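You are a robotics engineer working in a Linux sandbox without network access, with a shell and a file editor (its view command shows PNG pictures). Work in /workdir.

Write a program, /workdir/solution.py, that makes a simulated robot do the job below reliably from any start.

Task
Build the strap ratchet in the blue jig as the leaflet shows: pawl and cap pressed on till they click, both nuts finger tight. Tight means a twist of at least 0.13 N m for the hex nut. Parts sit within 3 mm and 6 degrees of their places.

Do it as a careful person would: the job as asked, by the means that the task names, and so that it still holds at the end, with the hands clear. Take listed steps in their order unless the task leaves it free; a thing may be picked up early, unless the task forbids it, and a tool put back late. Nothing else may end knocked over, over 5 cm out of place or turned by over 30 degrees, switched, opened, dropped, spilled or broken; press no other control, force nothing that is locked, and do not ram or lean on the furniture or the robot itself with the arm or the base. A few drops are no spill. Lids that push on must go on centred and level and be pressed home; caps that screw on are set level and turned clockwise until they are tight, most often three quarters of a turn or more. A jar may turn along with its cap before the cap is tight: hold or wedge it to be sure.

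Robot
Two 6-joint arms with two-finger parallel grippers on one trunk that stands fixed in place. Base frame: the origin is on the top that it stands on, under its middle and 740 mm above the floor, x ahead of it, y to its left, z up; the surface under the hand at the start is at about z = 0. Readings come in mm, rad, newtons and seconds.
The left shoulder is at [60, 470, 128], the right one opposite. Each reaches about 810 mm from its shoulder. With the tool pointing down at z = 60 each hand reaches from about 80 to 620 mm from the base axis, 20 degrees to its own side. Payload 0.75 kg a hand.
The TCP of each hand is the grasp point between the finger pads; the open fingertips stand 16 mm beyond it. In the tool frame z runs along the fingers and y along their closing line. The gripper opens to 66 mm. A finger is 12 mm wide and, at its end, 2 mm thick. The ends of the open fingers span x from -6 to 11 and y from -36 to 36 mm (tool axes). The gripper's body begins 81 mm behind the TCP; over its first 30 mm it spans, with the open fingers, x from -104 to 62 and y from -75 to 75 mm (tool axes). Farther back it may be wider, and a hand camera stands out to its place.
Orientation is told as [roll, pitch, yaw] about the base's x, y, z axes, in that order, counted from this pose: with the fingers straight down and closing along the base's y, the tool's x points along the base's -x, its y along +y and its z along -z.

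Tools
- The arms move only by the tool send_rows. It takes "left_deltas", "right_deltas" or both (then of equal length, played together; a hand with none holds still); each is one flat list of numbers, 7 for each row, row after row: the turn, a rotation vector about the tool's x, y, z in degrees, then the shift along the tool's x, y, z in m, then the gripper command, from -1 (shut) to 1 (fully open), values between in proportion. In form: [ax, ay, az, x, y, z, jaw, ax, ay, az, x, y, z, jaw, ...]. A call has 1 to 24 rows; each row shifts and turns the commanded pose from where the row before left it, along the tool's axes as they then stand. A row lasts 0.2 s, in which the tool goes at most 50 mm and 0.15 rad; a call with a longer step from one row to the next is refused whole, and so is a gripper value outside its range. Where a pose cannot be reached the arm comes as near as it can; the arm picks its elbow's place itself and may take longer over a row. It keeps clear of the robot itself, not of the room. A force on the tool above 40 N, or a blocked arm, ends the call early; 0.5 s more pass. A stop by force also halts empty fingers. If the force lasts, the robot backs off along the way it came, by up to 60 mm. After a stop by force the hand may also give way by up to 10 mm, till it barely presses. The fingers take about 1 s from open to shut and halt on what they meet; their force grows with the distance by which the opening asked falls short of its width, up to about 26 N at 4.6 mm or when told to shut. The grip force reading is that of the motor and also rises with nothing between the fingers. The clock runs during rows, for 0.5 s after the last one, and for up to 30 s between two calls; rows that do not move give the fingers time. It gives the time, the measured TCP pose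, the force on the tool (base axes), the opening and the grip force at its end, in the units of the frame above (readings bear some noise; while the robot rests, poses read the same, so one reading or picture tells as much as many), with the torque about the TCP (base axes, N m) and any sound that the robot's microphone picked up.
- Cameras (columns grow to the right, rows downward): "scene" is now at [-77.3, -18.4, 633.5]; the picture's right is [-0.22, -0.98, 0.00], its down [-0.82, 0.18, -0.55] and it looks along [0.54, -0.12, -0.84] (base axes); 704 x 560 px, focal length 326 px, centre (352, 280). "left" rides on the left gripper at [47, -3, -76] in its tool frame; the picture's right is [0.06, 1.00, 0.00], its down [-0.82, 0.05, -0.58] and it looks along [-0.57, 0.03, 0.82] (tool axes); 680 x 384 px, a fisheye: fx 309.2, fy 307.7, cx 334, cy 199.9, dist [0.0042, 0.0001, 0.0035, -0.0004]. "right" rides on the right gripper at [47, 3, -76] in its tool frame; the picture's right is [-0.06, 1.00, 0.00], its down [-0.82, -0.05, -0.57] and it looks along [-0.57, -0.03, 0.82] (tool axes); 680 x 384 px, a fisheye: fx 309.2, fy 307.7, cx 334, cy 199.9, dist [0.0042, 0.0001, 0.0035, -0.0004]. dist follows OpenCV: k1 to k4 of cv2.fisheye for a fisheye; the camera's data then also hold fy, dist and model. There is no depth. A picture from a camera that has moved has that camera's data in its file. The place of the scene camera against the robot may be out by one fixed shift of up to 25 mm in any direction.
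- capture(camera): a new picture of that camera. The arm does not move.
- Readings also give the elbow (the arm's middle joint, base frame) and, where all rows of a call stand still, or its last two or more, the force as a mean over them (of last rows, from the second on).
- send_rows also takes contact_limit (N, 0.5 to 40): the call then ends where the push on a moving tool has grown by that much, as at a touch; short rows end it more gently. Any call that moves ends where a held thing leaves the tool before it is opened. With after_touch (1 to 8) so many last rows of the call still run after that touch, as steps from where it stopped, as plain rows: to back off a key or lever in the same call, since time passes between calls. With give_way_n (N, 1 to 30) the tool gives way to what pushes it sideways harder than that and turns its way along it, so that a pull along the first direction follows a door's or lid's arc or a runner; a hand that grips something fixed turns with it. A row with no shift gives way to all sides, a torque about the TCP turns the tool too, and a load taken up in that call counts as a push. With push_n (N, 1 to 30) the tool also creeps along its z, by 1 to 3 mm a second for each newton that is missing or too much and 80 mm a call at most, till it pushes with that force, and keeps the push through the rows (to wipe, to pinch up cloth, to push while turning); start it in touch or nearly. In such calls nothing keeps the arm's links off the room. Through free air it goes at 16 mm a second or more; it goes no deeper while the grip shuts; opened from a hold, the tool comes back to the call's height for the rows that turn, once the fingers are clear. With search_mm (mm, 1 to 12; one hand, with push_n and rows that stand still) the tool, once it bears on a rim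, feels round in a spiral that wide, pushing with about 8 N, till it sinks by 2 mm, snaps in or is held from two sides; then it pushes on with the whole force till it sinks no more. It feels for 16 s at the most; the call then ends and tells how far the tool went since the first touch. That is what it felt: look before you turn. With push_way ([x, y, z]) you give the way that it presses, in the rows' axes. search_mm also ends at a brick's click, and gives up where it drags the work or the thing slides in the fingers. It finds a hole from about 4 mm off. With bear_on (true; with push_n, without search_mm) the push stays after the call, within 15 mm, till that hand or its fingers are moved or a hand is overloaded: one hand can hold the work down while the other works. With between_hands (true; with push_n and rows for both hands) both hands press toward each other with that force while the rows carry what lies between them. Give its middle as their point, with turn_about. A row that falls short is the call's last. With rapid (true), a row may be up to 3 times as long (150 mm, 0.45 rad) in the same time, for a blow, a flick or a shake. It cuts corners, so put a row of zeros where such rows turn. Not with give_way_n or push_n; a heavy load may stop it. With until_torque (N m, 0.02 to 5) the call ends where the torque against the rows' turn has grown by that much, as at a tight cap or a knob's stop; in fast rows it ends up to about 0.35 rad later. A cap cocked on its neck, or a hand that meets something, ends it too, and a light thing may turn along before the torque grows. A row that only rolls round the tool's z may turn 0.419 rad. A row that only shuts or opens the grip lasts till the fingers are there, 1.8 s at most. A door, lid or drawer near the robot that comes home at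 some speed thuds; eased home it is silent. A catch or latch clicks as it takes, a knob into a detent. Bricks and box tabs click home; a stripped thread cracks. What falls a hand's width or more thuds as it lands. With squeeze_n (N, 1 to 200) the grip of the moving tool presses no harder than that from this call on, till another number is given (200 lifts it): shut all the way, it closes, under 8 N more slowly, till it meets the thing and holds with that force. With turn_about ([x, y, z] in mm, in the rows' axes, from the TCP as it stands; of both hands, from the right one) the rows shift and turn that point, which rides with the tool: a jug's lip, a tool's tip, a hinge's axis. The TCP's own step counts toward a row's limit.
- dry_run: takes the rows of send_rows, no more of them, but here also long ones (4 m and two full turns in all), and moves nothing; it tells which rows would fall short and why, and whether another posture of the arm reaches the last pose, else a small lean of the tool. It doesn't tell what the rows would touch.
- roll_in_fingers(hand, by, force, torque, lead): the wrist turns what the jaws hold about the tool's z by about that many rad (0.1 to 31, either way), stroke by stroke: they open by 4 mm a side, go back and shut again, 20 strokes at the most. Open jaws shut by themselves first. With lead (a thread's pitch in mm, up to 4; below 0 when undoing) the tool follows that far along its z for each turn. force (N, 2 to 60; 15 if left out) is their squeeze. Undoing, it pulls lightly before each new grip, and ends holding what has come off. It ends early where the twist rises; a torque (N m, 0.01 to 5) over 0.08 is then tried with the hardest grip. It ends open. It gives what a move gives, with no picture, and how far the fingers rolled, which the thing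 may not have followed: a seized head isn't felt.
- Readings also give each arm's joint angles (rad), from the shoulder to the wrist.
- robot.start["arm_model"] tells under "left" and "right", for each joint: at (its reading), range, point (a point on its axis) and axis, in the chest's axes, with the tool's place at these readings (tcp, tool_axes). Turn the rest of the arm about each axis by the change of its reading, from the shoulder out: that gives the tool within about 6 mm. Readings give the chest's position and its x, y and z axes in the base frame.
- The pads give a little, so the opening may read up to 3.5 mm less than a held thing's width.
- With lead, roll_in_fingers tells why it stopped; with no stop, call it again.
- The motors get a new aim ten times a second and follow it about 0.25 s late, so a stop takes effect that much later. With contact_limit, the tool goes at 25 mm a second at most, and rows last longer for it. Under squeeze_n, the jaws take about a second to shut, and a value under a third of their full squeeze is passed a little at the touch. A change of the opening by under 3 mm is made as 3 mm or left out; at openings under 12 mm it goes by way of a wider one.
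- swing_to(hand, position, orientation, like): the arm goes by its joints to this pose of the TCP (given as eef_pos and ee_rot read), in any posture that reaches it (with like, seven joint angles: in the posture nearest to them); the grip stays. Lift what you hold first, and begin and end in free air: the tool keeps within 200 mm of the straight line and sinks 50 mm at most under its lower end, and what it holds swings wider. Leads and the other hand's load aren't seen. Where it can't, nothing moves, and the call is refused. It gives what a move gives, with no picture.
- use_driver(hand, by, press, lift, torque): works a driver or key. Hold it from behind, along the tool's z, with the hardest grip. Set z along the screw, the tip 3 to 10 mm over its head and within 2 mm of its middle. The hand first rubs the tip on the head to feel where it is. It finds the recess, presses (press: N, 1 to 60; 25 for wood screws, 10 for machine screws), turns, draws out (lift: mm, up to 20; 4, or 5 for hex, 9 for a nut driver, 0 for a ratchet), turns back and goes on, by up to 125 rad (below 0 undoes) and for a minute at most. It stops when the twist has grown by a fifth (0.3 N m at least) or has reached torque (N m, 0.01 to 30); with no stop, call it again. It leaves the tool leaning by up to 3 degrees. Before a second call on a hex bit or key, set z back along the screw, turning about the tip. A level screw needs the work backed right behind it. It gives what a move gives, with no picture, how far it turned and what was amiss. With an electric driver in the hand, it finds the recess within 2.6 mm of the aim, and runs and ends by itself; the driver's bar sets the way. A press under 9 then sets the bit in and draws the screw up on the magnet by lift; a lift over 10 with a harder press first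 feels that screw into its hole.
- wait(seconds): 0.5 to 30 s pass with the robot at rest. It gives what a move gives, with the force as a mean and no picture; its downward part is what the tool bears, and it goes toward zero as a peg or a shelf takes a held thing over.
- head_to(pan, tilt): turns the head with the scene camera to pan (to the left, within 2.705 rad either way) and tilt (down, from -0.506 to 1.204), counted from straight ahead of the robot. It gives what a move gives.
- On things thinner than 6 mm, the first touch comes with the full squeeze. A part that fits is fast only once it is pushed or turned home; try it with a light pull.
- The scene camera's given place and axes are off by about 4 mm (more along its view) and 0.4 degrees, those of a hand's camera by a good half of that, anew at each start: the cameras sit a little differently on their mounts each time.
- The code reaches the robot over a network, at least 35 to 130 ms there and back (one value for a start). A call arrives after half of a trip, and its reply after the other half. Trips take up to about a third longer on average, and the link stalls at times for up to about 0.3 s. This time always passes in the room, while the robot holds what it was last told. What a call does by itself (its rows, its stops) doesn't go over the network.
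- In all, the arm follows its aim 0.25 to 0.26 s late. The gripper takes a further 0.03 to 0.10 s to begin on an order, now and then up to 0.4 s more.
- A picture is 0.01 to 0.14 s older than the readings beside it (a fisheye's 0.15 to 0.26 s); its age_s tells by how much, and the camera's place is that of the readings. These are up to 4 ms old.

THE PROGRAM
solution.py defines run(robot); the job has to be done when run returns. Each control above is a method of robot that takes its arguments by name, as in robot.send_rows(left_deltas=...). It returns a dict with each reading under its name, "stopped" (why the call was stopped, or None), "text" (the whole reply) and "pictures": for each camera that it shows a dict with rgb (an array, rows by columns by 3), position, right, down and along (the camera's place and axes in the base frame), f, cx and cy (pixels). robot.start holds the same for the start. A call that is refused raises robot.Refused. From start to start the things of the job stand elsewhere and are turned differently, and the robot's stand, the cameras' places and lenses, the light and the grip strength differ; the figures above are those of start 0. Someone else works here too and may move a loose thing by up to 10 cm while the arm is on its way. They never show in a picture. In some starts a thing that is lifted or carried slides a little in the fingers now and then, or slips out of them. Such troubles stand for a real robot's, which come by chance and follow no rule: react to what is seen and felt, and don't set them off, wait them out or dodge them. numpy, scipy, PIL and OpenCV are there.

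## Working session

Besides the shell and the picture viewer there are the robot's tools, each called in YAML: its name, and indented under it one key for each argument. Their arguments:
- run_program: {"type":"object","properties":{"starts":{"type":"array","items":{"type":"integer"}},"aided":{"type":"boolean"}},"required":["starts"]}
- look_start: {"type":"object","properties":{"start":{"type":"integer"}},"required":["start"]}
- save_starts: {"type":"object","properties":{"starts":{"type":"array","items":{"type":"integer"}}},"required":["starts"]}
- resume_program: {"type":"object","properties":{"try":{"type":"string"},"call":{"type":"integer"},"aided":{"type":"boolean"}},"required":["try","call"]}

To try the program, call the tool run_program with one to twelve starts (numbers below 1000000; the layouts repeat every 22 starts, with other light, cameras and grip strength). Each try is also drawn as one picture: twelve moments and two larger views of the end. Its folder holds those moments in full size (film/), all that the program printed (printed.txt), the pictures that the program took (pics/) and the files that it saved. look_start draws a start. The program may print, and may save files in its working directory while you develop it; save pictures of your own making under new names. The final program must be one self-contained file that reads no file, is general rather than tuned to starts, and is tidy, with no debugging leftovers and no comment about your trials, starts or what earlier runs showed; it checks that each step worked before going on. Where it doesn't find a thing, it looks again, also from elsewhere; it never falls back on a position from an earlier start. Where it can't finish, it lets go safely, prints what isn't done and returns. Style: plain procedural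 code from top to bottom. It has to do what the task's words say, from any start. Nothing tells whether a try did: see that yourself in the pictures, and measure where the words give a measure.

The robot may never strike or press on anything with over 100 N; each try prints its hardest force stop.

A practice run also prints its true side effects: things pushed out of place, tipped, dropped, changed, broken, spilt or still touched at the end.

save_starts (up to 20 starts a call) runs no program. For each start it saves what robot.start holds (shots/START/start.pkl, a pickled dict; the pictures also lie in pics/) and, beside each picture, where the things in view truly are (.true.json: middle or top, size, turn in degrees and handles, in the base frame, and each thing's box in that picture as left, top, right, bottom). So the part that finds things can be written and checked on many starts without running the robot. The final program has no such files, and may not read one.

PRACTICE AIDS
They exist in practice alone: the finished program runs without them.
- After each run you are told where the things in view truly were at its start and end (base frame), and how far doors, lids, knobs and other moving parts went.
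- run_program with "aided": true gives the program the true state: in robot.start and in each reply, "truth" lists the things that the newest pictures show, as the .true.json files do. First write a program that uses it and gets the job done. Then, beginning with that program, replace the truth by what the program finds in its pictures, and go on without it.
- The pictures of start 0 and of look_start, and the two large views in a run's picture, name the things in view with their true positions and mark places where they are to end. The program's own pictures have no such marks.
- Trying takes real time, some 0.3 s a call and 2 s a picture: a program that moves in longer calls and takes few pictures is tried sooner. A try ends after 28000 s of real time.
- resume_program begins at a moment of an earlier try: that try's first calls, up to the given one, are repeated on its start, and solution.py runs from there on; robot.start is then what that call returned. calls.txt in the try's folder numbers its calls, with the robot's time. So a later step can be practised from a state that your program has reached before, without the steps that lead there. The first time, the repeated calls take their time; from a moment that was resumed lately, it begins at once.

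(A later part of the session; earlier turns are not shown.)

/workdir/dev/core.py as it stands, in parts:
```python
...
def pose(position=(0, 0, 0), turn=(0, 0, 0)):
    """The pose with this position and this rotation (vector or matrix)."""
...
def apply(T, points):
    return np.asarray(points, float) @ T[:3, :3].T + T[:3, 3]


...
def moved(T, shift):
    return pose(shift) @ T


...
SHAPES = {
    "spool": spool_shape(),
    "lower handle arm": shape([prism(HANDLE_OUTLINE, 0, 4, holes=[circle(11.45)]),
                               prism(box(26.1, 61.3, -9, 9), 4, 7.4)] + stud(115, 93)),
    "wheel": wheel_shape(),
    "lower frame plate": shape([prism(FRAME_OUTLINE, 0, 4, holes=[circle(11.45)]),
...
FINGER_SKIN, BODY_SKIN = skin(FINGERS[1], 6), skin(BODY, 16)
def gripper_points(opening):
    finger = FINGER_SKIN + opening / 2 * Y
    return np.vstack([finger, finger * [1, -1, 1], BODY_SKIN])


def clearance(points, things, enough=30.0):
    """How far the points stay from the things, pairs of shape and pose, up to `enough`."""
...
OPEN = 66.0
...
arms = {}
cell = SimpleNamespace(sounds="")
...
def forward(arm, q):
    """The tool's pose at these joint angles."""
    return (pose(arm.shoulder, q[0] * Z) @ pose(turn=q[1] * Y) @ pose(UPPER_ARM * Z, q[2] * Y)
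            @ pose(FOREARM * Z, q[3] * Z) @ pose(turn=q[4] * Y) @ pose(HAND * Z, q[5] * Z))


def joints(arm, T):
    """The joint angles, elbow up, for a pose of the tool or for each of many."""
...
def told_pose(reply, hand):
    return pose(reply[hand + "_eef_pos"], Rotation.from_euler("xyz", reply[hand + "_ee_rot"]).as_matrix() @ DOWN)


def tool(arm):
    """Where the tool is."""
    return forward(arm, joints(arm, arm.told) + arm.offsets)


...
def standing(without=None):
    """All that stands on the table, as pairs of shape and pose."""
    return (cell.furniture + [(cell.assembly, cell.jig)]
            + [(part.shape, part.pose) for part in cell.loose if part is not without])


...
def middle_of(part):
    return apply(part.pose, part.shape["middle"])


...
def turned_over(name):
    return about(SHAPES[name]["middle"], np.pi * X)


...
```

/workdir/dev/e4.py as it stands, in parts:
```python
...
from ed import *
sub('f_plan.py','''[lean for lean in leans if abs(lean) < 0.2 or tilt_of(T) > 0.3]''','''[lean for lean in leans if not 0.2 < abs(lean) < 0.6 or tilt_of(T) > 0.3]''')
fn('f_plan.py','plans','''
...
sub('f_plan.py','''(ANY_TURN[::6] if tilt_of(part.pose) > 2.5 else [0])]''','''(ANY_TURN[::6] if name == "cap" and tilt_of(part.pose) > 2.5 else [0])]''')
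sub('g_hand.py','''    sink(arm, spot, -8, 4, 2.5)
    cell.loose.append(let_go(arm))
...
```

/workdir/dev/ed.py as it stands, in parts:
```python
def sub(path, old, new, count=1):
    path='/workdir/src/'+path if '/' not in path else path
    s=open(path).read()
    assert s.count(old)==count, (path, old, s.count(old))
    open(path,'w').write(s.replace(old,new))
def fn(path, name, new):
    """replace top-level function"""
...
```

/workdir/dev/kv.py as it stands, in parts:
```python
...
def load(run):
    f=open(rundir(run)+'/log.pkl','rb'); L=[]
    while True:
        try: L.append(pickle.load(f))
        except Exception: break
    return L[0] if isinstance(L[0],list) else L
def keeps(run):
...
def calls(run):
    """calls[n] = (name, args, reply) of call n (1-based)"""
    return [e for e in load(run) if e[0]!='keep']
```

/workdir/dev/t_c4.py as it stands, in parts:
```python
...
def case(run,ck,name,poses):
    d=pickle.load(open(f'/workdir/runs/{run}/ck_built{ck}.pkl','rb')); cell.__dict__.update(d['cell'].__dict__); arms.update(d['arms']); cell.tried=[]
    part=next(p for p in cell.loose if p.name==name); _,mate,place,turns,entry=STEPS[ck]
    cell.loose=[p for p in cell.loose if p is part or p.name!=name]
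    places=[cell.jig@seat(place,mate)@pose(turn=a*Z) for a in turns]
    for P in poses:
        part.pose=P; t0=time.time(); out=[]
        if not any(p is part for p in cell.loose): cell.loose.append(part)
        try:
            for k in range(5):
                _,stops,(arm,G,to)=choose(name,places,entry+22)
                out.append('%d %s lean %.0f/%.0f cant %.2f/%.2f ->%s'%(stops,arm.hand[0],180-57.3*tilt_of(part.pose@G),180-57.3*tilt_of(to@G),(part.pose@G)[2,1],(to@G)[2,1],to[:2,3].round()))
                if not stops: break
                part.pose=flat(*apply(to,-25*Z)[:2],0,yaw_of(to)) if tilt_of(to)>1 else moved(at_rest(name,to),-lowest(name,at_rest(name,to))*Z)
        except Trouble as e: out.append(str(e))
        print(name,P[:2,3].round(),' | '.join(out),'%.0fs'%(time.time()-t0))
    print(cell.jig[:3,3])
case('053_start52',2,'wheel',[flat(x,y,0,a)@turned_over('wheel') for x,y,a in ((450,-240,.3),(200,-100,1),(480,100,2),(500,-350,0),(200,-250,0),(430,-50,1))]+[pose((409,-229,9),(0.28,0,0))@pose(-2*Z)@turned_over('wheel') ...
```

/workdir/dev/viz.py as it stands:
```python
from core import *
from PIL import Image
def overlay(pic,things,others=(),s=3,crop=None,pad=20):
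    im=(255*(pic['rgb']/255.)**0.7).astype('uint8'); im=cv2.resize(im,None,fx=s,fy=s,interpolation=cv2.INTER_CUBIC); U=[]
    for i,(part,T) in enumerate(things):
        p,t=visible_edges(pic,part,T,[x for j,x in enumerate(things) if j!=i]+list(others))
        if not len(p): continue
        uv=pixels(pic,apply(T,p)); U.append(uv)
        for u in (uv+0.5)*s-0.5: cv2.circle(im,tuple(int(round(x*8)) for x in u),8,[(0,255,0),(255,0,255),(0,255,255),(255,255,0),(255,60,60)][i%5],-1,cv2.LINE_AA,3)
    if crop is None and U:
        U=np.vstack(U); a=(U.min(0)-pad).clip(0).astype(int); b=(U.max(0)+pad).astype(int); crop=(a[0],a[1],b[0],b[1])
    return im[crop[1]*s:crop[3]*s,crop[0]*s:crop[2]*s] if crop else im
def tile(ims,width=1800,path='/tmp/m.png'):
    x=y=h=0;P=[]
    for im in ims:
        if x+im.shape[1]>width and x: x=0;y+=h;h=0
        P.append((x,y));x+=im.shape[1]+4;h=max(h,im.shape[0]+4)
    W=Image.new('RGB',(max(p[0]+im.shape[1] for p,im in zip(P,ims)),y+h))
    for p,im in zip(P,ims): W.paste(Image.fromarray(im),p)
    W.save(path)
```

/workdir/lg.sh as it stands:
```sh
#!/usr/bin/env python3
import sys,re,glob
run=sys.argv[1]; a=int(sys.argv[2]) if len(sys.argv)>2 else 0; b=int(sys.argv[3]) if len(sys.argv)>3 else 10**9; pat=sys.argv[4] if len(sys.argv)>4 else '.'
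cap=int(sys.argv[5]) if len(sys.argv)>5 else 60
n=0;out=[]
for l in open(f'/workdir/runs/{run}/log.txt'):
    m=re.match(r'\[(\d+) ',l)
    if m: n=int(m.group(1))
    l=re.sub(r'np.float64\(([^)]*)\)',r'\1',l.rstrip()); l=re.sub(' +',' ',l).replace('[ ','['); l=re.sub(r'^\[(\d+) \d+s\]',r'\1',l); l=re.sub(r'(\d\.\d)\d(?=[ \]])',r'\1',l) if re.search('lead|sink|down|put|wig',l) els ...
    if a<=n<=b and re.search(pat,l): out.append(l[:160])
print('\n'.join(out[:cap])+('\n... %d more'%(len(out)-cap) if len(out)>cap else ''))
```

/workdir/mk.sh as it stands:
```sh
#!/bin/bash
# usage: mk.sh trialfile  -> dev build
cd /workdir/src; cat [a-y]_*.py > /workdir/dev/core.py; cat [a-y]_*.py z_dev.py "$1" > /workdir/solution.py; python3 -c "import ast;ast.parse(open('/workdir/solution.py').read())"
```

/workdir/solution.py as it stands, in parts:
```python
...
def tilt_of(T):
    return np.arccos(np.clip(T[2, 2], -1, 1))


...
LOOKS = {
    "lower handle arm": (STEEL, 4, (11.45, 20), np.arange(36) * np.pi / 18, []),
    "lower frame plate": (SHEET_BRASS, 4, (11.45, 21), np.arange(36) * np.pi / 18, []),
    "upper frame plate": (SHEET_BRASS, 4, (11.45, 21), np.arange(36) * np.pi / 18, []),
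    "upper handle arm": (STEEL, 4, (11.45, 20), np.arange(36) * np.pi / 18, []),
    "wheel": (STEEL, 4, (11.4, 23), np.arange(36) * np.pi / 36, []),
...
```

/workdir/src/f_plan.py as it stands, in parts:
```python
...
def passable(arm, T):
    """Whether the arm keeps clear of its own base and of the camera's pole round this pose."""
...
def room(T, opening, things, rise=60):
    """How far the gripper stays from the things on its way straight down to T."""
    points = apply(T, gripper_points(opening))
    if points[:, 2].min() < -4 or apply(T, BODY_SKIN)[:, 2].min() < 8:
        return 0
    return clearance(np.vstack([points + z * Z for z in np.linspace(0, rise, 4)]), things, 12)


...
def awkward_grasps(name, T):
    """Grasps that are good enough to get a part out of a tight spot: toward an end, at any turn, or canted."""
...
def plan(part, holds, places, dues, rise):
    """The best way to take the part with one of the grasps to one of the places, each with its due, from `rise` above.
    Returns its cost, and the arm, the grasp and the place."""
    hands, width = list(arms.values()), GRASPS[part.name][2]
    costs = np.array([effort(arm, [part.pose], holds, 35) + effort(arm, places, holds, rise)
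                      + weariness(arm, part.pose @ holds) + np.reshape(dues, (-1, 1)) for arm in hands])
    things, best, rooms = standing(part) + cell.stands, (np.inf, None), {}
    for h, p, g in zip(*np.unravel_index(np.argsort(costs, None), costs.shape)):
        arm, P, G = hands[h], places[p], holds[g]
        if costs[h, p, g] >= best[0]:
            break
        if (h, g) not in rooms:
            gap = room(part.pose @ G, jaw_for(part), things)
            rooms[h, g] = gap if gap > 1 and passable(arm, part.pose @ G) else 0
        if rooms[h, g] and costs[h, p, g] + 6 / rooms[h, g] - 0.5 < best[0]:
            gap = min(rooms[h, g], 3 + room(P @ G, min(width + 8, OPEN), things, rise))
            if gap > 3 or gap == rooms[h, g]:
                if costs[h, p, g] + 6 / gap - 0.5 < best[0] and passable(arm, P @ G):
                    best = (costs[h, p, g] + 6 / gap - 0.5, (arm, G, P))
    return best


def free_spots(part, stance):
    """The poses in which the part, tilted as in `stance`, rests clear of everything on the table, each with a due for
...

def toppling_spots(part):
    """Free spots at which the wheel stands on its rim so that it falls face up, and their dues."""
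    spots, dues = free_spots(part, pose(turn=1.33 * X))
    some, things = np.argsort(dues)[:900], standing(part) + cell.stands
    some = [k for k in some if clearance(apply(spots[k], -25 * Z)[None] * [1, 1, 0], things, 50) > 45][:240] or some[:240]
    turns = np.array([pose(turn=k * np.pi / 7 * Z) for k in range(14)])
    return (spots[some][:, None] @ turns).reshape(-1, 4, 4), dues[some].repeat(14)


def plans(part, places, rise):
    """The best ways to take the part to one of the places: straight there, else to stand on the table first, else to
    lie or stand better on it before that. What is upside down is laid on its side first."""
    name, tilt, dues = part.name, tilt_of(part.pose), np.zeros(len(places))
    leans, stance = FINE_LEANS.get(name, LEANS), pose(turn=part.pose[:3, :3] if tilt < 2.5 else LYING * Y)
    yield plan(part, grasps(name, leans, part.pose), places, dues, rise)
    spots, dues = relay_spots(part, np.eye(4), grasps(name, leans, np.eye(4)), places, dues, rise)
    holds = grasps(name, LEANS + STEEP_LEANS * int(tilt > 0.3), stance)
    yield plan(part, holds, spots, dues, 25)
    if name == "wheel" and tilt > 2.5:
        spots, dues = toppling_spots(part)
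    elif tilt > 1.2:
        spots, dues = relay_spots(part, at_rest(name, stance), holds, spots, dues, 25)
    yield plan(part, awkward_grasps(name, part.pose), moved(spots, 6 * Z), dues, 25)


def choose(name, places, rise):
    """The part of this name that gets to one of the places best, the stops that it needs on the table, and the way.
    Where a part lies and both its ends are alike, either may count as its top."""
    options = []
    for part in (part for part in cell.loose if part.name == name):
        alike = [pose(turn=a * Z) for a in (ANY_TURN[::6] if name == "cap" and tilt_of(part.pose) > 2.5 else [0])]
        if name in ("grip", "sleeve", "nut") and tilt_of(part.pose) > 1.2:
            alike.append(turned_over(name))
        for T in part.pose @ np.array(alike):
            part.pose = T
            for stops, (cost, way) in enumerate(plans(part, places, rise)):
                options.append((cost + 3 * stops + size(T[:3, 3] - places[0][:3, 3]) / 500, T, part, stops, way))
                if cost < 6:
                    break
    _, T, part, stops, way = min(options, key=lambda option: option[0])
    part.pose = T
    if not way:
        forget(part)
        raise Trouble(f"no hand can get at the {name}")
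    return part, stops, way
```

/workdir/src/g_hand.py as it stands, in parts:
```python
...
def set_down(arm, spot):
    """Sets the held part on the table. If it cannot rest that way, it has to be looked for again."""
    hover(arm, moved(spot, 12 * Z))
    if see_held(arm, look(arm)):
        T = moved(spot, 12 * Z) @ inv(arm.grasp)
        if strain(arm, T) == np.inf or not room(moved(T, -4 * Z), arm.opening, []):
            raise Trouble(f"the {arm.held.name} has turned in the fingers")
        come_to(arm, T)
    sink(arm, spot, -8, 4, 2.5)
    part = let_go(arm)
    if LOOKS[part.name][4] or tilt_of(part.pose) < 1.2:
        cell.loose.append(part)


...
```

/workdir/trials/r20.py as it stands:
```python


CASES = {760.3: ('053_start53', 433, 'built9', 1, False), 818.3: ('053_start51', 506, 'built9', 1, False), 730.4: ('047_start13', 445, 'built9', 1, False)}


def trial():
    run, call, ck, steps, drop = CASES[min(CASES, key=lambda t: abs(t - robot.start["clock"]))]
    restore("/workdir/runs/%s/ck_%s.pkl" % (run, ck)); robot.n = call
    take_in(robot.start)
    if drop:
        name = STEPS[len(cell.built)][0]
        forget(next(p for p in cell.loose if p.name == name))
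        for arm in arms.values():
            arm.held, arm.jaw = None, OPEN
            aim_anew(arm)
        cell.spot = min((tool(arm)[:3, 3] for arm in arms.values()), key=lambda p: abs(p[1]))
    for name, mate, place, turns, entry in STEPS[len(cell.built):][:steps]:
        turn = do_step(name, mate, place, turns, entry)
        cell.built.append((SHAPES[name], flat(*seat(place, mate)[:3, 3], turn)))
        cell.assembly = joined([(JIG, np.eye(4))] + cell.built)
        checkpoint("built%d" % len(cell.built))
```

```bash
cd /workdir/dev && cat > e5.py <<'E'
import sys; sys.path.insert(0,'/workdir/dev')
from ed import *
fn('f_plan.py','toppling_spots','''
def flipping_plans(part):
    """The best ways to get a wheel face up: to take it aslant and stand it on its rim so that it topples, else to get
    it out into the open first."""
    over, things = turned_over(part.name), standing(part) + cell.stands
    spots, dues = free_spots(part, pose(turn=1.38 * X))
    some = np.argsort(dues)[:1200]
    some = sorted(some, key=lambda k: clearance(apply(spots[k], [-25 * Z]) * [1, 1, 0], things, 50) < 45)[:400]
    spots = spots[some][:, None] @ np.array([pose(turn=k * np.pi / 7 * Z) for k in range(14)])
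    yield np.inf, None
    yield plan(part, awkward_grasps(part.name, over), moved(spots.reshape(-1, 4, 4), 6 * Z), dues[some].repeat(14), 25)
    yield plan(part, over @ awkward_grasps(part.name, part.pose @ over), *free_spots(part, over), 25)
''')
sub('f_plan.py','''    if name == "wheel" and tilt > 2.5:
        spots, dues = toppling_spots(part)
    elif tilt > 1.2:
''','''    if tilt > 1.2:
''')
sub('f_plan.py','''            for stops, (cost, way) in enumerate(plans(part, places, rise)):
''','''            ways = flipping_plans(part) if name == "wheel" and T[2, 2] < 0 else plans(part, places, rise)
            for stops, (cost, way) in enumerate(ways):
''')
sub('f_plan.py','''            gap = min(rooms[h, g], 3 + room(P @ G, min(width + 8, OPEN), things, rise))
            if gap > 3 or gap == rooms[h, g]:
                if costs[h, p, g] + 6 / gap - 0.5 < best[0] and passable(arm, P @ G):
                    best = (costs[h, p, g] + 6 / gap - 0.5, (arm, G, P))
''','''            gap = room(P @ G, min(width + 8, OPEN), things, rise)
            cost = costs[h, p, g] + 6 / min(rooms[h, g], 3 + gap) - 0.5 if gap > 0 else np.inf
            if cost < best[0] and passable(arm, P @ G):
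                best = (cost, (arm, G, P))
''')
E
python3 e5.py; cd ..; ./mk.sh /workdir/trials/t16.py; cd dev; sed -i 's/if tilt_of(to)>1 else/if 2>tilt_of(to)>1 else/; s/pose((409,-229,9),(0.28,0,0))/pose((407,-232,9),(0,0.28,0))/' t_c4.py; python3 t_c4.py
```

```text
wheel [ 450. -240.] 1 r lean 49/52 cant -0.00/-0.00 ->[ 196. -208.] | 0 r lean -0/-0 cant 0.00/0.00 ->[ 349. -103.] 4s
wheel [ 200. -100.] 1 r lean 49/52 cant -0.00/-0.00 ->[ 125. -138.] | 0 r lean -0/-0 cant 0.00/0.00 ->[ 349. -103.] 4s
wheel [480. 100.] 1 l lean 49/52 cant 0.00/-0.00 ->[372. 384.] | 1 l lean -0/-0 cant 0.00/0.00 ->[160.   0.] | 0 r lean -0/-0 cant 0.00/0.00 ->[ 349. -103.] 5s
wheel [ 500. -350.] no hand can get at the wheel 7s
wheel [ 200. -250.] 1 r lean 49/52 cant -0.00/-0.00 ->[ 160. -243.] | 0 r lean -0/-0 cant 0.00/0.00 ->[ 349. -103.] 4s
wheel [430. -50.] 2 r lean 10/10 cant -0.00/-0.00 ->[230.   0.] | 1 r lean 49/52 cant 0.00/-0.00 ->[ 125. -138.] | 0 r lean -0/-0 cant 0.00/0.00 ->[ 349. -103.] 10s
wheel [ 408. -232.] 2 r lean 16/-0 cant -0.06/-0.00 ->[ 195. -210.] | 1 r lean 49/52 cant 0.00/-0.00 ->[ 160. -243.] | 0 r lean -0/-0 cant 0.00/0.00 ->[ 349. -103.] 10s
[ 348.63 -103.05    1.58]
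```

```bash
cd /workdir/dev && cat > e6.py <<'E'
import sys; sys.path.insert(0,'/workdir/dev')
from ed import *
sub('g_hand.py','''    if LOOKS[part.name][4] or tilt_of(part.pose) < 1.2:''','''    if LOOKS[part.name][4] or abs(part.pose[2, 2]) > 0.3:''')
E
python3 e6.py; cd ..; ./lg.sh 053_start52 200 240 . 14; python3 dev/mkres.py 053_start52:233:built2:1:d && ./mk.sh /workdir/trials/r20.py && python3 dev/names.py solution.py
```

```text
200 lead 85 [-0.0 1.5 85.9 -0.7 -1.0 -0.1] pull [1.5 1.7 4.3]
201 lead 83 [0.0 1. 82.4 -1.3 -1.2 -0.1 ] pull [0.7 1.7 5.2]
202 held found 0.72 [-0.05 -0.03 0.11 0.06 0.21 -0.21] w 10.9 rounds 0
203 sink [-0.9 1.9 59.7 -1.2 -1.1 0.0] pull [-0.6 0.9 3.1]
204 sink [-0.7 2.4 34.6 -1.2 -1.1 0.0] pull [-0.9 1. 3.2]
205 sink [-0.3 2.1 9.8 -1.0 -1.0 0.1] pull [-0.7 1.5 3.5]
206 sink [-0.8 2.2 6.7 -1.0 -1.0 0.1] pull [-0.8 1. 2.6]
207 sink [-0.6 2.2 3.5 -1. -1.0 0.1] pull [-0.8 1.1 1.7]
208 sink [-0.5 1.0 2.4 -1.1 -1.1 0.1] pull [0.4 1.2 -1.2]
209 sink [-0.2 -0.6 0.1 -1.1 -1.0 0.2] pull [1.8 1.5 -2.8]
210 held found 0.80 [0.94 -0.15 -0.65 0.63 -7.88 -0.48] w 10.9 rounds 1
210 jig found 0.88 [0.73 -0. 0.64 0. 0. 0.01]
210 mate found 1.00 [-0.09 -0.17 0. 0.01 -0. -0.06]
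210 put 0 [-0.8 0.4 4.2 6.6 0.3 0.7] pull [1.8 1.5 -2.8]
... 26 more
{529.5: ('053_start52', 233, 'built2', 1, True)}
unused ['_os', 'final_run']
```

resume_program:
  try: "053_start52"
  call: 233
  aided: true

```text
start 52: the program ran to its end; ended at 630 s after 46 calls; force stops 0; side effects: none; picture: runs/055_start52/film.png
truly, at the start (base frame, mm): slotted spool middle [249.0, -157.0, 49.0], turned -173.0 degrees; lower handle arm middle [400.0, 207.0, 67.0], turned -94.0 degrees; toothed wheel middle [374.0, -372.0, 23.0], turned -79.0 degrees; lower frame plate middle [325.0, 207.0, 59.0], turned -94.0 degrees; spacer sleeve middle [220.0, -86.0, 27.0], turned -81.0 degrees; handle grip middle [445.0, -569.0, 14.0], turned 14.0 degrees; upper frame plate middle [250.0, 213.0, 28.0], turned -94.0 degrees; toothed wheel middle [393.0, -470.0, 23.0], turned -79.0 degrees; upper handle arm middle [176.0, 224.0, 23.0], turned -94.0 degrees; locking pawl middle [42.0, -273.0, 7.0], turned -12.0 degrees; spool cap middle [458.0, -145.0, 7.0], turned 40.0 degrees; hex nut middle [472.0, -73.0, 6.0], turned -64.0 degrees; hex nut middle [247.0, -341.0, 11.0], turned -133.0 degrees; ratchet parts board middle [385.0, -431.0, 14.0], turned -79.0 degrees; plate rest middle [290.0, 213.0, 11.0], turned -94.0 degrees; leaflet middle [632.0, -63.0, 133.0], turned -87.0 degrees
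truly, at the end (base frame, mm): slotted spool middle [350.0, -100.0, 65.0], turned -91.0 degrees; lower handle arm middle [350.0, -154.0, 72.0], turned -90.0 degrees; toothed wheel middle [409.0, -229.0, 9.0], turned -53.0 degrees; lower frame plate middle [325.0, 207.0, 59.0], turned -94.0 degrees; spacer sleeve middle [220.0, -86.0, 27.0], turned -81.0 degrees; handle grip middle [445.0, -569.0, 14.0], turned 14.0 degrees; upper frame plate middle [250.0, 213.0, 28.0], turned -94.0 degrees; toothed wheel middle [351.0, -99.0, 32.0], turned 90.0 degrees; upper handle arm middle [176.0, 224.0, 23.0], turned -94.0 degrees; locking pawl middle [42.0, -273.0, 7.0], turned -12.0 degrees; spool cap middle [458.0, -145.0, 7.0], turned 40.0 degrees; hex nut middle [472.0, -73.0, 6.0], turned -64.0 degrees; hex nut middle [247.0, -341.0, 11.0], turned -133.0 degrees; leaflet middle [632.0, -63.0, 133.0], turned -87.0 degrees; plate rest middle [290.0, 213.0, 11.0], turned -94.0 degrees; ratchet parts board middle [385.0, -431.0, 14.0], turned -79.0 degrees
.95 -0.02  0.15  1.17]
[279 630s]    paint 0.6030927835051546
[279 630s] checkpoint built3
[279 630s] end wall 115 cpu 31 rss 404
```

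```bash
cd /workdir; ./lg.sh 055_start52 233 280 'sweep|hint|=====' 14; python3 dev/mkres.py 053_start52:233:built2:6:d && ./mk.sh /workdir/trials/r20.py
```

```text
241 sweep 3 unseen 0 missing ['wheel']
243 hint wheel 0.86 [405.27 -233. 10.18] near 0.92/163 0.92/163 0.92/163 0.92/163 0.00/0
243 ===== wheel stops 0 right from [369. -372. 26.] tilt 0 lean -0 turn -13 to [349. -103. 30.] [0.91 0.7 1.29 0. 1.15 -0.42]
247 sweep 1 unseen 23 missing [] wheel 0.85
247 ===== wheel stops 0 right from [387. -474. 24.] tilt 0 lean -0 turn -167 to [349. -103. 30.] [0.91 0.69 1.3 0. 1.15 -0.87]
{529.5: ('053_start52', 233, 'built2', 6, True)}
```

resume_program:
  try: "053_start52"
  call: 233
  aided: true

```text
start 52: the program ran to its end; ended at 1051 s after 291 calls; force stops 0; side effects: none; picture: runs/056_start52/film.png
truly, at the start (base frame, mm): slotted spool middle [249.0, -157.0, 49.0], turned -173.0 degrees; lower handle arm middle [400.0, 207.0, 67.0], turned -94.0 degrees; toothed wheel middle [374.0, -372.0, 23.0], turned -79.0 degrees; lower frame plate middle [325.0, 207.0, 59.0], turned -94.0 degrees; spacer sleeve middle [220.0, -86.0, 27.0], turned -81.0 degrees; handle grip middle [445.0, -569.0, 14.0], turned 14.0 degrees; upper frame plate middle [250.0, 213.0, 28.0], turned -94.0 degrees; toothed wheel middle [393.0, -470.0, 23.0], turned -79.0 degrees; upper handle arm middle [176.0, 224.0, 23.0], turned -94.0 degrees; locking pawl middle [42.0, -273.0, 7.0], turned -12.0 degrees; spool cap middle [458.0, -145.0, 7.0], turned 40.0 degrees; hex nut middle [472.0, -73.0, 6.0], turned -64.0 degrees; hex nut middle [247.0, -341.0, 11.0], turned -133.0 degrees; ratchet parts board middle [385.0, -431.0, 14.0], turned -79.0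 degrees; plate rest middle [290.0, 213.0, 11.0], turned -94.0 degrees; leaflet middle [632.0, -63.0, 133.0], turned -87.0 degrees
truly, at the end (base frame, mm): slotted spool middle [350.0, -101.0, 65.0], turned -90.0 degrees; lower handle arm middle [350.0, -155.0, 72.0], turned -89.0 degrees; toothed wheel middle [350.0, -101.0, 98.0], turned 90.0 degrees; lower frame plate middle [351.0, -54.0, 72.0], turned -91.0 degrees; spacer sleeve middle [352.0, -1.0, 65.0], turned -98.0 degrees; handle grip middle [352.0, -216.0, 65.0], turned -129.0 degrees; upper frame plate middle [351.0, -54.0, 99.0], turned -91.0 degrees; toothed wheel middle [350.0, -101.0, 32.0], turned 90.0 degrees; upper handle arm middle [176.0, 224.0, 23.0], turned -94.0 degrees; locking pawl middle [42.0, -273.0, 7.0], turned -12.0 degrees; spool cap middle [458.0, -145.0, 7.0], turned 40.0 degrees; hex nut middle [472.0, -73.0, 6.0], turned -64.0 degrees; hex nut middle [247.0, -341.0, 11.0], turned -133.0 degrees; leaflet middle [632.0, -63.0, 133.0], turned -87.0 degrees; plate rest middle [290.0, 213.0, 11.0], turned -94.0 degrees; ratchet parts board middle [385.0, -431.0, 14.0], turned -79.0 degrees
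7 -0.03  0.07  0.6 ]
[524 1051s]    paint 0.831958762886598
[524 1051s] checkpoint built8
[524 1051s] end wall 617 cpu 67 rss 400
```

```bash
cd /workdir; ./lg.sh 056_start52 400 530 'sweep|hint|=====|seen|closed|held|TROU|SLID|put|built' 40
```

```text
406 held found 0.85 [0.22 -0.05 -0.71 -0.11 -1.22 0.19] w 16.9 rounds 0
406 put 0 [0.4 1.0 2.3 0.6 -0.3 -0.2 ] pull [-0. 0.9 -5.7]
411 built sleeve [0.73 0.9 0.9 0.89] [-1.77 0.69 1.3 0.72 0.55 19.74]
411 checkpoint built6
411 ===== upper frame plate stops 0 left from [251. 211. 28.] tilt 0 lean 30 turn 180 to [349. -103. 92.] [-0.97 0.81 0.96 -0.36 0.96 0.76]
416 seen upper frame plate found 0.98 tilt 0 [0.14 0.3 0.39 -0. -0. -0.14]
419 closed 36.4 short 0.8
421 held found 0.99 [-0.73 0.12 0.37 -1.06 0.21 -1.23] w 36.4 rounds 0
421 checkpoint held6
423 held found 0.99 [-0.05 0.01 0.16 -0.08 -0.07 0.09] w 36.4 rounds 0
425 held found 0.99 [-0.01 0. -0.01 -0.03 -0.02 0.02] w 36.4 rounds 0
431 held found 0.96 [-0.01 -0. -0. 0.07 -0.04 -0.04] w 36.4 rounds 0
441 held found 0.97 [-0.05 0.03 -0.05 0.19 0.14 0.21] w 36.4 rounds 0
441 put 0 [-0.5 0.2 0.3 0.7 -0.2 -0.2] pull [0.1 -0.7 -6. ]
446 built upper frame plate [1. 0.99 1. 0.99] [-0.69 0.38 0.18 -0.08 -0.5 -1.15]
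446 checkpoint built7
446 ===== wheel stops 2 right from [400. -212. 12.] tilt 161 lean 180 turn 0 to [195. -210. 4.] [1.09 0.27 2.07 0. 0.8 -0.18]
450 seen wheel found 0.94 tilt 161 [-0.4 0.48 1. 0.06 -0.2 -0.02]
455 closed 46.0 short -3.5
457 held found 0.92 [-0.29 -0.06 0.07 -0.42 -0.39 0.59] w 46.0 rounds 0
460 held found 0.87 [-0.03 0.02 -0.01 0.22 -0.49 -0.21] w 46.0 rounds 0
467 ===== wheel stops 1 right from [196. -209. 6.] tilt 180 lean 131 turn 90 to [161. -208. 30.] [1.14 0.79 1.46 0.08 1.8 0.08]
470 seen wheel found 0.97 tilt 180 [-0.41 -0.42 4.3 -0. 0. 0.35]
475 closed 47.3 short 1.1
477 held found 0.92 [-0.22 0.18 0.3 -0.27 -0.13 -0.06] w 47.3 rounds 0
480 held found 0.87 [-0.01 -0.04 0.05 0.24 0.31 -0.06] w 47.3 rounds 0
493 sweep 1 unseen 26 missing [] wheel 0.91
493 ===== wheel stops 0 right from [172. -190. 3.] tilt 0 lean -0 turn -13 to [349. -103. 96.] [0.91 0.62 1.17 0. 1.35 -0.43]
495 seen wheel found 0.90 tilt 0 [0.52 -0.07 -0.52 0. -0. -0.4 ]
501 closed 46.0 short 0.8
503 held found 0.84 [-0.2 0. 0.14 0.47 -0.01 -0.8 ] w 46.0 rounds 0
503 checkpoint held7
505 held found 0.85 [0.02 0.04 0.03 0.06 -0.41 0.05] w 46.0 rounds 0
507 held found 0.80 [-0.01 -0.04 -0.12 -0.09 -0.14 -0.09] w 46.0 rounds 0
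519 held found 0.85 [0.5 0.01 -0.53 -0.54 -3.97 -0.49] w 46.0 rounds 0
519 put 0 [-0.6 0.0 -0.5 0.5 -2.3 0.5] pull [0.9 0.4 -2.7]
524 built wheel [0.81 0.83 0.78 0.78] [0.21 0.5 0.67 -0.03 0.07 0.6 ]
524 checkpoint built8
```

```bash
cd /workdir; ./lg.sh 053_start54 335 372 . 30; cd dev; cat > t_f1.py <<'E'
from kv import *
run,a,b=sys.argv[1],int(sys.argv[2]),int(sys.argv[3]); hand=sys.argv[4]
C=calls(run)
for n in range(a,b+1):
    name,k,r=C[n]
    if name=='capture' or name=='dry_run': print(n,name); continue
    rows=np.array(k.get(hand+'_deltas',[])).reshape(-1,7)
    print(n,name,len(rows),'pos',np.array(r[hand+'_eef_pos']),'q',np.array(r[hand+'_joint angles']),'F',r[hand+'_force'],'elbow',r[hand+'_elbow'],r['stopped'])
E
python3 t_f1.py 053_start54 353 361 right
```

```text
339 jig found 0.87 [1.09 0.14 0.38 0. 0. -0.17]
339 built lower frame plate [0.97 0.97 0.97 0.96] [-0.78 -0.14 -0.18 0.04 0.06 0.32]
339 paint 0.432264479244345
339 checkpoint built4
344 ===== grip stops 1 right from [366. -191. 15.] tilt 90 lean 57 turn -180 to [195. -175. 0.] [1.11 0.96 1.19 0.05 1.99 0.05]
349 seen grip found 0.99 tilt 90 [-0.04 -0.01 -0.77 0.19 0. 0. ]
350 down [3.2 0.1 5.7] lag -0.3
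351 down [1.8 -1.0 0.9] lag -0.1
352 down [-1.3 -0.1 -1.0] lag -1.2
353 down [-1.2 0.0 -0.9] lag -1.2
354 closed 26.3 short -1.0
356 held found 0.82 [0.36 -0.19 -1.08 -0.12 0.11 -0.47] w 26.3 rounds 0
 !! 358 send_rows stopped in row 2 (right hand): the force on the tool passed its limit at 43 N (the readings are from after the stop); the commanded pose is no
358 TROUBLE the right arm was stopped on its way
365 held found 0.84 [0.03 -0.07 0.01 0.2 0.13 -0.15] w 26.3 rounds 0
367 sink [-7.1 -0.3 0.2 -0.3 -0.2 0.2 ] pull [0.5 1.5 3.3]
368 sink [-3.9 -0.3 0.1 -0.4 -0.2 0.2 ] pull [0.4 1.4 2.6]
369 sink [-1.0 -0.0 -0.2 -0.3 -0.1 0.2] pull [0.1 1. 1.5]
370 sink [-1.2 -0.0 -1.4 -0.1 0.5 0.2] pull [0.2 -0. -2.4]
371 sink [-1.4 0.1 -2.5 -0.1 0.9 0.3] pull [0. -1.1 -6.4]
353 send_rows 3 pos [ 363.9 -188.4   20.8] q [ 0.52  0.28  0.    2.05  0.81  0.71 -1.68] F [-1.9, -1.7, 3.7] elbow [182.8, -400.0, 398.9] None
354 send_rows 3 pos [ 363.9 -188.1   20.9] q [ 0.52  0.29  0.    2.05  0.81  0.71 -1.69] F [0.8, -1.0, 6.0] elbow [182.8, -400.0, 398.9] None
355 send_rows 6 pos [ 369.6 -187.4   57.6] q [ 0.51  0.21  0.    2.    0.72  0.79 -1.57] F [-0.3, 1.4, -8.1] elbow [166.2, -409.9, 407.9] None
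356 capture
357 send_rows 24 pos [ 205.2 -163.9  128.9] q [1.11 0.55 0.   1.35 0.04 2.11 0.1 ] F [-9.3, -17.6, 30.3] elbow [152.1, -285.1, 354.0] None
358 send_rows 6 pos [ 205.8 -162.5  128.8] q [1.11 0.55 0.   1.34 0.04 2.11 0.11] F [2.4, 5.3, 3.2] elbow [152.0, -285.0, 353.1] stopped in row 2 (right hand): the force on the tool passed its limit at 43 N (the readings are from after the stop); the commanded pose is now the measured one
359 send_rows 0 pos [ 205.7 -162.7  128.8] q [1.11 0.55 0.   1.34 0.04 2.11 0.11] F [0.5, 4.0, 0.7] elbow [152.0, -285.0, 353.1] None
360 send_rows 0 pos [ 205.6 -162.8  128.8] q [1.11 0.55 0.   1.34 0.04 2.11 0.11] F [0.3, 3.1, 1.2] elbow [152.0, -285.0, 353.1] None
361 send_rows 12 pos [ 208.5 -161.2  236.1] q [1.1  0.27 0.   1.26 0.04 2.1  0.1 ] F [4.2, 5.3, -2.8] elbow [121.9, -347.1, 401.1] None
```

```bash
cd /workdir/dev; cat > t_f2.py <<'E'
from kv import *
run='053_start54'
d=pickle.load(open(f'/workdir/runs/{run}/ck_built4.pkl','rb')); cell.__dict__.update(d['cell'].__dict__); arms.update(d['arms'])
a=arms['right']; print('offsets',a.offsets,'jig',cell.jig[:3,3])
for p in cell.loose: print(p.name,middle_of(p).round())
C=calls(run)
print(C[0][2]['arm_model']['right']['range'])
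for n in (355,357,358):
    a.told=told_pose(C[n][2],'right'); T=tool(a); print(n,T[:3,3],T[:3,0],T[:3,2],joints(a,T),C[n][2]['right_wrist_torque'])
    P=apply(T,gripper_points(26)); print('  lowest',P[P[:,2].argmin()], 'body low',apply(T,BODY_SKIN)[:,2].min(),'clear',clearance(P,standing()+cell.stands,80))
K=[p for p in keeps(run) if p['n'] in (356,365)]
b=K[0]['arms']['right']; aim=b.aim
for n in (357,358):
  for r in np.array(C[n][1]['right_deltas']).reshape(-1,7):
    aim=aim@pose(r[3:6]*1000,np.radians(r[:3])); q=joints(a,aim); T=forward(a,q+a.offsets)
    print(n,aim[:3,3].round(),q,'held low %.0f'%apply(T@b.grasp,SHAPES['grip']['corners'])[:,2].min(),'clear %.0f'%clearance(apply(T,gripper_points(26)),standing(),80))
print(C[357][2]['left_eef_pos'],C[357][2]['left_elbow'])
E
python3 t_f2.py | cut -c1-200
```

```text
offsets [-0.   -0.   -0.    0.02  0.01 -0.01] jig [299.07 -49.24   3.28]
upper frame plate [216. 240.  30.]
upper handle arm [142. 227.  25.]
wheel [ 299. -291.   22.]
sleeve [ 121. -348.   27.]
pawl [ 345. -515.    9.]
cap [ 545. -394.   10.]
nut [428. -80.   9.]
nut [ 134. -135.    8.]
grip [ 366. -191.   15.]
[[-3.05433, 3.05433], [-1.81514, 1.22173], [0.0, 0.0], [0.03491, 3.10669], [-3.05433, 3.05433], [-1.8326, 2.19911], [-3.05433, 3.05433]]
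355 [ 370.32 -185.88   60.99] [ 0.02 -0.84 -0.54] [-0.03  0.54 -0.84] [ 0.51  0.41  1.81  0.74  0.8  -1.58] [0.09, -0.28, -0.22]
  lowest [ 385.6  -184.57   41.77] body low 84.33812722431365 clear 15.956278310722437
357 [ 203.82 -163.35  131.64] [-0.34 -0.55  0.76] [-0.39 -0.66 -0.64] [1.1  0.74 1.15 0.06 2.12 0.09] [3.03, -2.22, 0.01]
  lowest [247.85 -34.9  113.5 ] body low 113.50141711268175 clear 2.5960341083782126
358 [ 204.42 -161.97  131.54] [-0.35 -0.54  0.76] [-0.39 -0.66 -0.65] [1.1  0.74 1.14 0.06 2.12 0.1 ] [0.71, -0.53, 0.0]
  lowest [249.32 -33.77 113.7 ] body low 113.70455456244315 clear 3.1185841504251925
357 [ 377. -183.   76.] [ 0.51  0.38  1.79  0.72  0.79 -1.57] held low 55 clear 32
357 [ 377. -184.   99.] [ 0.51  0.34  1.76  0.68  0.85 -1.51] held low 79 clear 39
357 [ 376. -184.  122.] [ 0.51  0.3   1.73  0.64  0.9  -1.45] held low 102 clear 43
357 [ 375. -185.  145.] [ 0.51  0.26  1.69  0.61  0.96 -1.39] held low 125 clear 47
357 [ 374. -185.  168.] [ 0.51  0.23  1.64  0.58  1.02 -1.34] held low 148 clear 51
357 [ 374. -185.  192.] [ 0.51  0.21  1.59  0.56  1.08 -1.29] held low 171 clear 57
357 [ 365. -181.  186.] [ 0.54  0.24  1.56  0.53  1.13 -1.23] held low 166 clear 52
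357 [ 356. -176.  180.] [ 0.56  0.26  1.54  0.51  1.18 -1.17] held low 159 clear 47
357 [ 338. -169.  180.] [ 0.61  0.29  1.49  0.47  1.28 -1.05] held low 156 clear 45
357 [ 321. -164.  179.] [ 0.66  0.32  1.45  0.43  1.38 -0.93] held low 154 clear 42
357 [ 304. -161.  179.] [ 0.71  0.34  1.4   0.39  1.47 -0.82] held low 151 clear 40
357 [ 289. -160.  179.] [ 0.76  0.37  1.36  0.35  1.56 -0.71] held low 149 clear 40
357 [ 275. -159.  179.] [ 0.8   0.4   1.33  0.32  1.64 -0.6 ] held low 147 clear 41
357 [ 262. -160.  178.] [ 0.85  0.43  1.29  0.28  1.72 -0.5 ] held low 145 clear 42
357 [ 250. -160.  178.] [ 0.89  0.45  1.26  0.24  1.79 -0.4 ] held low 144 clear 42
357 [ 239. -161.  178.] [ 0.94  0.48  1.24  0.2   1.86 -0.3 ] held low 143 clear 47
357 [ 229. -162.  178.] [ 0.98  0.51  1.21  0.17  1.93 -0.2 ] held low 142 clear 50
357 [ 220. -163.  178.] [ 1.02  0.54  1.19  0.13  1.99 -0.1 ] held low 142 clear 56
357 [ 211. -164.  178.] [ 1.06  0.57  1.17  0.09  2.05 -0.01] held low 142 clear 59
357 [ 203. -164.  177.] [1.11 0.59 1.15 0.06 2.1  0.08] held low 143 clear 63
357 [ 201. -167.  157.] [1.11 0.64 1.18 0.06 2.1  0.09] held low 123 clear 37
357 [ 201. -167.  138.] [1.11 0.7  1.18 0.05 2.1  0.09] held low 106 clear 14
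357 [ 203. -164.  123.] [1.11 0.75 1.17 0.05 2.1  0.09] held low 91 clear -3
357 [ 203. -164.  103.] [1.11 0.81 1.16 0.05 2.1  0.09] held low 73 clear -3
358 [ 203. -164.   91.] [1.11 0.85 1.16 0.05 2.1  0.09] held low 62 clear -3
358 [ 201. -168.   80.] [1.11 0.86 1.18 0.05 2.09 0.09] held low 51 clear -2
358 [ 201. -168.   74.] [1.11 0.87 1.18 0.05 2.07 0.09] held low 45 clear -3
358 [ 201. -168.   71.] [1.11 0.88 1.18 0.05 2.07 0.09] held low 42 clear -3
358 [ 201. -168.   71.] [1.11 0.88 1.18 0.05 2.07 0.09] held low 42 clear -3
358 [ 201. -168.   71.] [1.11 0.88 1.18 0.05 2.07 0.09] held low 42 clear -3
[294.6, 579.7, 259.4] [22.9, 453.0, 431.0]
```

```bash
cd /workdir; grep -n "!!" runs/053_start62/log.txt | cut -c1-150; n=$(grep -m1 -o "^\[[0-9]* [0-9]*s\] ===== upper frame" runs/053_start62/log.txt | tr -d '[' | cut -d' ' -f1); ./lg.sh 053_start62 $n $((n+110)) '=====|held f|put|lead|sink|wiggle|again|TROU|!!' 60
```

```text
275:   !! 388 send_rows stopped in row 8 (left hand): the force on the tool passed its limit at 40 N (the readings are from after the stop); the comma
537:   !! 692 send_rows stopped in row 5 (right hand): the torque grew by the amount asked; the commanded pose is now the measured one []
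591:   !! 771 send_rows stopped in row 16 (right hand): the torque grew by the amount asked; the commanded pose is now the measured one []
337 ===== upper frame plate stops 0 left from [210. 215. 29.] tilt 0 lean 30 turn 180 to [347. -104. 92.] [-0.97 0.81 0.96 -0.36 0.96 0.76]
347 held found 0.99 [-0.09 0.2 0.78 0.08 0.33 0.29] w 36.2 rounds 0
349 held found 0.99 [-0.04 0.04 0.18 -0.08 -0.13 0.06] w 36.2 rounds 0
351 held found 0.99 [-0.05 0. 0.07 0.08 -0.08 -0.05] w 36.2 rounds 0
352 lead 25 [0.5 0.5 22.6 1.0 -0.4 -0.0] pull [-0.5 -3.2 8.1]
353 lead 25 [0.4 0.5 20.5 1.1 -0.6 -0.1] pull [-0.1 -3.6 10.3]
354 lead 18 [-0.7 -0.9 19.1 1.0 -0.4 0.2] pull [-0.7 -3. 7.2]
355 lead 17 [-0.4 -0.3 16.3 1.2 -0.5 0.1] pull [-0.9 -2.6 7.6]
356 lead 14 [-0.3 -0.0 15.2 1.4 -0.7 0.1] pull [-0.8 -2.3 6.3]
357 lead 13 [-0.3 0.2 13.9 1.2 -0.7 -0.1] pull [-0.6 -2.1 5.3]
358 lead 11 [0.3 1.1 8.8 1.6 -1.3 -0.2] pull [0.3 -2.4 7.7]
359 held found 0.96 [0.61 -0.01 1.18 -0.05 -9.31 -0.16] w 36.2 rounds 1
360 held found 0.95 [0.01 -0. 0.01 -0.06 0.05 0.02] w 36.2 rounds 0
360 put 0 [1.2 0.0 16.0 1.5 7.9 0.4 ] pull [0.3 -2.4 7.7]
362 held found 0.98 [0.19 -0.01 0.04 0.03 -1.24 -0.02] w 36.2 rounds 0
363 again [2.75 -1.24 26.15 0.22 -0.6 0.08] pull [-1.1 -2.9 9.2]
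364 lead 25 [1.1 -0.2 23.4 0.6 -0.4 0.0] pull [-1.3 -4. 10.5]
365 lead 25 [0.8 0.1 23.2 0.6 -0.4 0.0] pull [-1.2 -4.7 11.1]
366 lead 25 [-0.0 -0.0 22.2 0.6 -0.4 0.0] pull [-1.2 -4.6 12.4]
367 lead 20 [-2.1 1.5 22.3 0.9 0.1 -0.3] pull [0.1 -2.8 8.5]
368 lead 20 [-1.2 0.5 20.7 0.8 -0.1 -0.0] pull [0.6 -1.7 8. ]
370 lead 15 [-0.0 -0.0 16.6 0.8 -0.7 0.1 ] pull [-0.9 -2.6 8.8]
372 lead 11 [0.5 0.5 10.8 1.5 -1.2 -0.1] pull [-1. -3.9 11.6]
373 held found 0.96 [0.59 0.02 1.48 -0.16 -9.84 -0.2 ] w 36.2 rounds 1
374 held found 0.96 [0.01 0. -0.02 -0.01 -0.02 0.01] w 36.2 rounds 0
374 put 1 [-0.8 -0.1 17.4 1.4 8.5 0.0] pull [-1. -3.9 11.6]
376 held found 0.97 [0.15 0. 0.17 0.13 -1.31 -0.06] w 36.2 rounds 0
377 again [-0.02 -2.44 32.16 -2.1 3.83 -0.04] pull [-0.7 -3.1 12.4]
378 lead 26 [0.1 -0.2 26.8 -1.4 3.5 -0.0] pull [-0.9 -3.4 11.8]
379 lead 25 [-0.0 -0.4 25.5 -1.3 3.5 -0.0] pull [-1.3 -3.4 11.3]
380 lead 23 [-0.2 0.7 22.6 -1. 3.2 -0.1] pull [-0.6 -3.2 11.7]
381 lead 20 [-0.5 -0.1 20.4 -0.8 3.0 0.1] pull [-0.6 -2.7 11.4]
383 lead 13 [-0.4 -0.4 11.6 -0.8 2.5 0.1] pull [-1.5 -2.8 16.9]
384 held found 0.93 [0.28 0. 0.47 0.12 -4.02 0.06] w 36.2 rounds 0
385 held found 0.93 [0.02 -0. -0.02 -0.01 -0.19 0.01] w 36.2 rounds 0
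385 put 2 [-0.4 -0.0 14.7 -0.7 6.7 0.1] pull [-1.5 -2.8 16.9]
387 held found 0.96 [0.62 0.02 1.36 -0.1 -10.65 0.17] w 36.2 rounds 1
 !! 388 send_rows stopped in row 8 (left hand): the force on the tool passed its limit at 40 N (the readings are from after the stop); the commanded pose is now
388 TROUBLE the left arm was stopped on its way
393 held found 0.94 [-0.46 -0.04 -0.43 0.46 2.2 -0.29] w 36.2 rounds 0
395 sink [-0.9 -0.0 7.5 -0.1 -0.1 0.0] pull [-0.5 -0.8 2.5]
396 sink [-1.4 0.3 4.4 -0.1 -0.0 -0.0] pull [-0.7 -0.3 1.7]
397 sink [-1.3 -0.0 0.1 -0.1 -0.0 0.0] pull [-0.8 -0.5 2. ]
398 sink [-1.3 -0.0 -0.1 -0.1 -0.0 0.0] pull [-0.8 -0.5 -1.7]
399 sink [-1.8 1.0 -0.6 0.1 0.2 0.0] pull [-0.7 0.6 -5. ]
405 ===== upper frame plate stops 0 right from [161. 33. 6.] tilt 0 lean 10 turn 0 to [347. -104. 92.] [0.92 0.64 1.16 0.11 1.21 -0.66]
415 sink [1.0 0.5 1.6 -0.5 0.6 -0.1] pull [6.4 4.4 -0.1]
416 sink [1.1 0.4 1.6 -0.6 0.6 -0.2] pull [6.4 4.2 -2.6]
420 held found 0.96 [-0.61 -0.14 -0.22 1. -0.56 0.3 ] w 36.2 rounds 0
422 held found 0.94 [-0.03 0.01 0.04 0.13 0.02 -0. ] w 36.2 rounds 0
424 held found 0.97 [0.03 0.02 -0.03 0.13 -0.01 -0.02] w 36.2 rounds 0
425 lead 25 [-0.4 0.1 24.5 -0.5 1.1 0.2 ] pull [3.1 1. 8.6]
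426 lead 22 [-0.5 0.0 20.8 -0.4 1.4 -0.1] pull [3. 1.5 10. ]
427 lead 18 [-0.2 0.3 18.4 -0.1 1.7 -0.1] pull [3.3 1.7 9.9]
428 lead 16 [-0.3 0.0 16.7 -0.1 1.7 -0.1] pull [3.3 2.2 9.1]
429 lead 14 [0.5 -0.4 15.3 -0.1 1.7 -0.1] pull [2.9 1.8 7.8]
430 lead 13 [-0.0 -0.1 9.5 0.2 2.2 -0.0] pull [2.7 1.8 11.2]
431 held found 0.97 [0.06 0. -0.03 0.02 0.03 0.01] w 36.2 rounds 0
432 sink [0.3 -0.5 8.5 0.2 2.1 -0.0] pull [2.3 1.4 8.2]
433 sink [0.4 -0.5 5.0 0.2 2.1 -0.0] pull [2.2 1.3 7.7]
... 8 more
```

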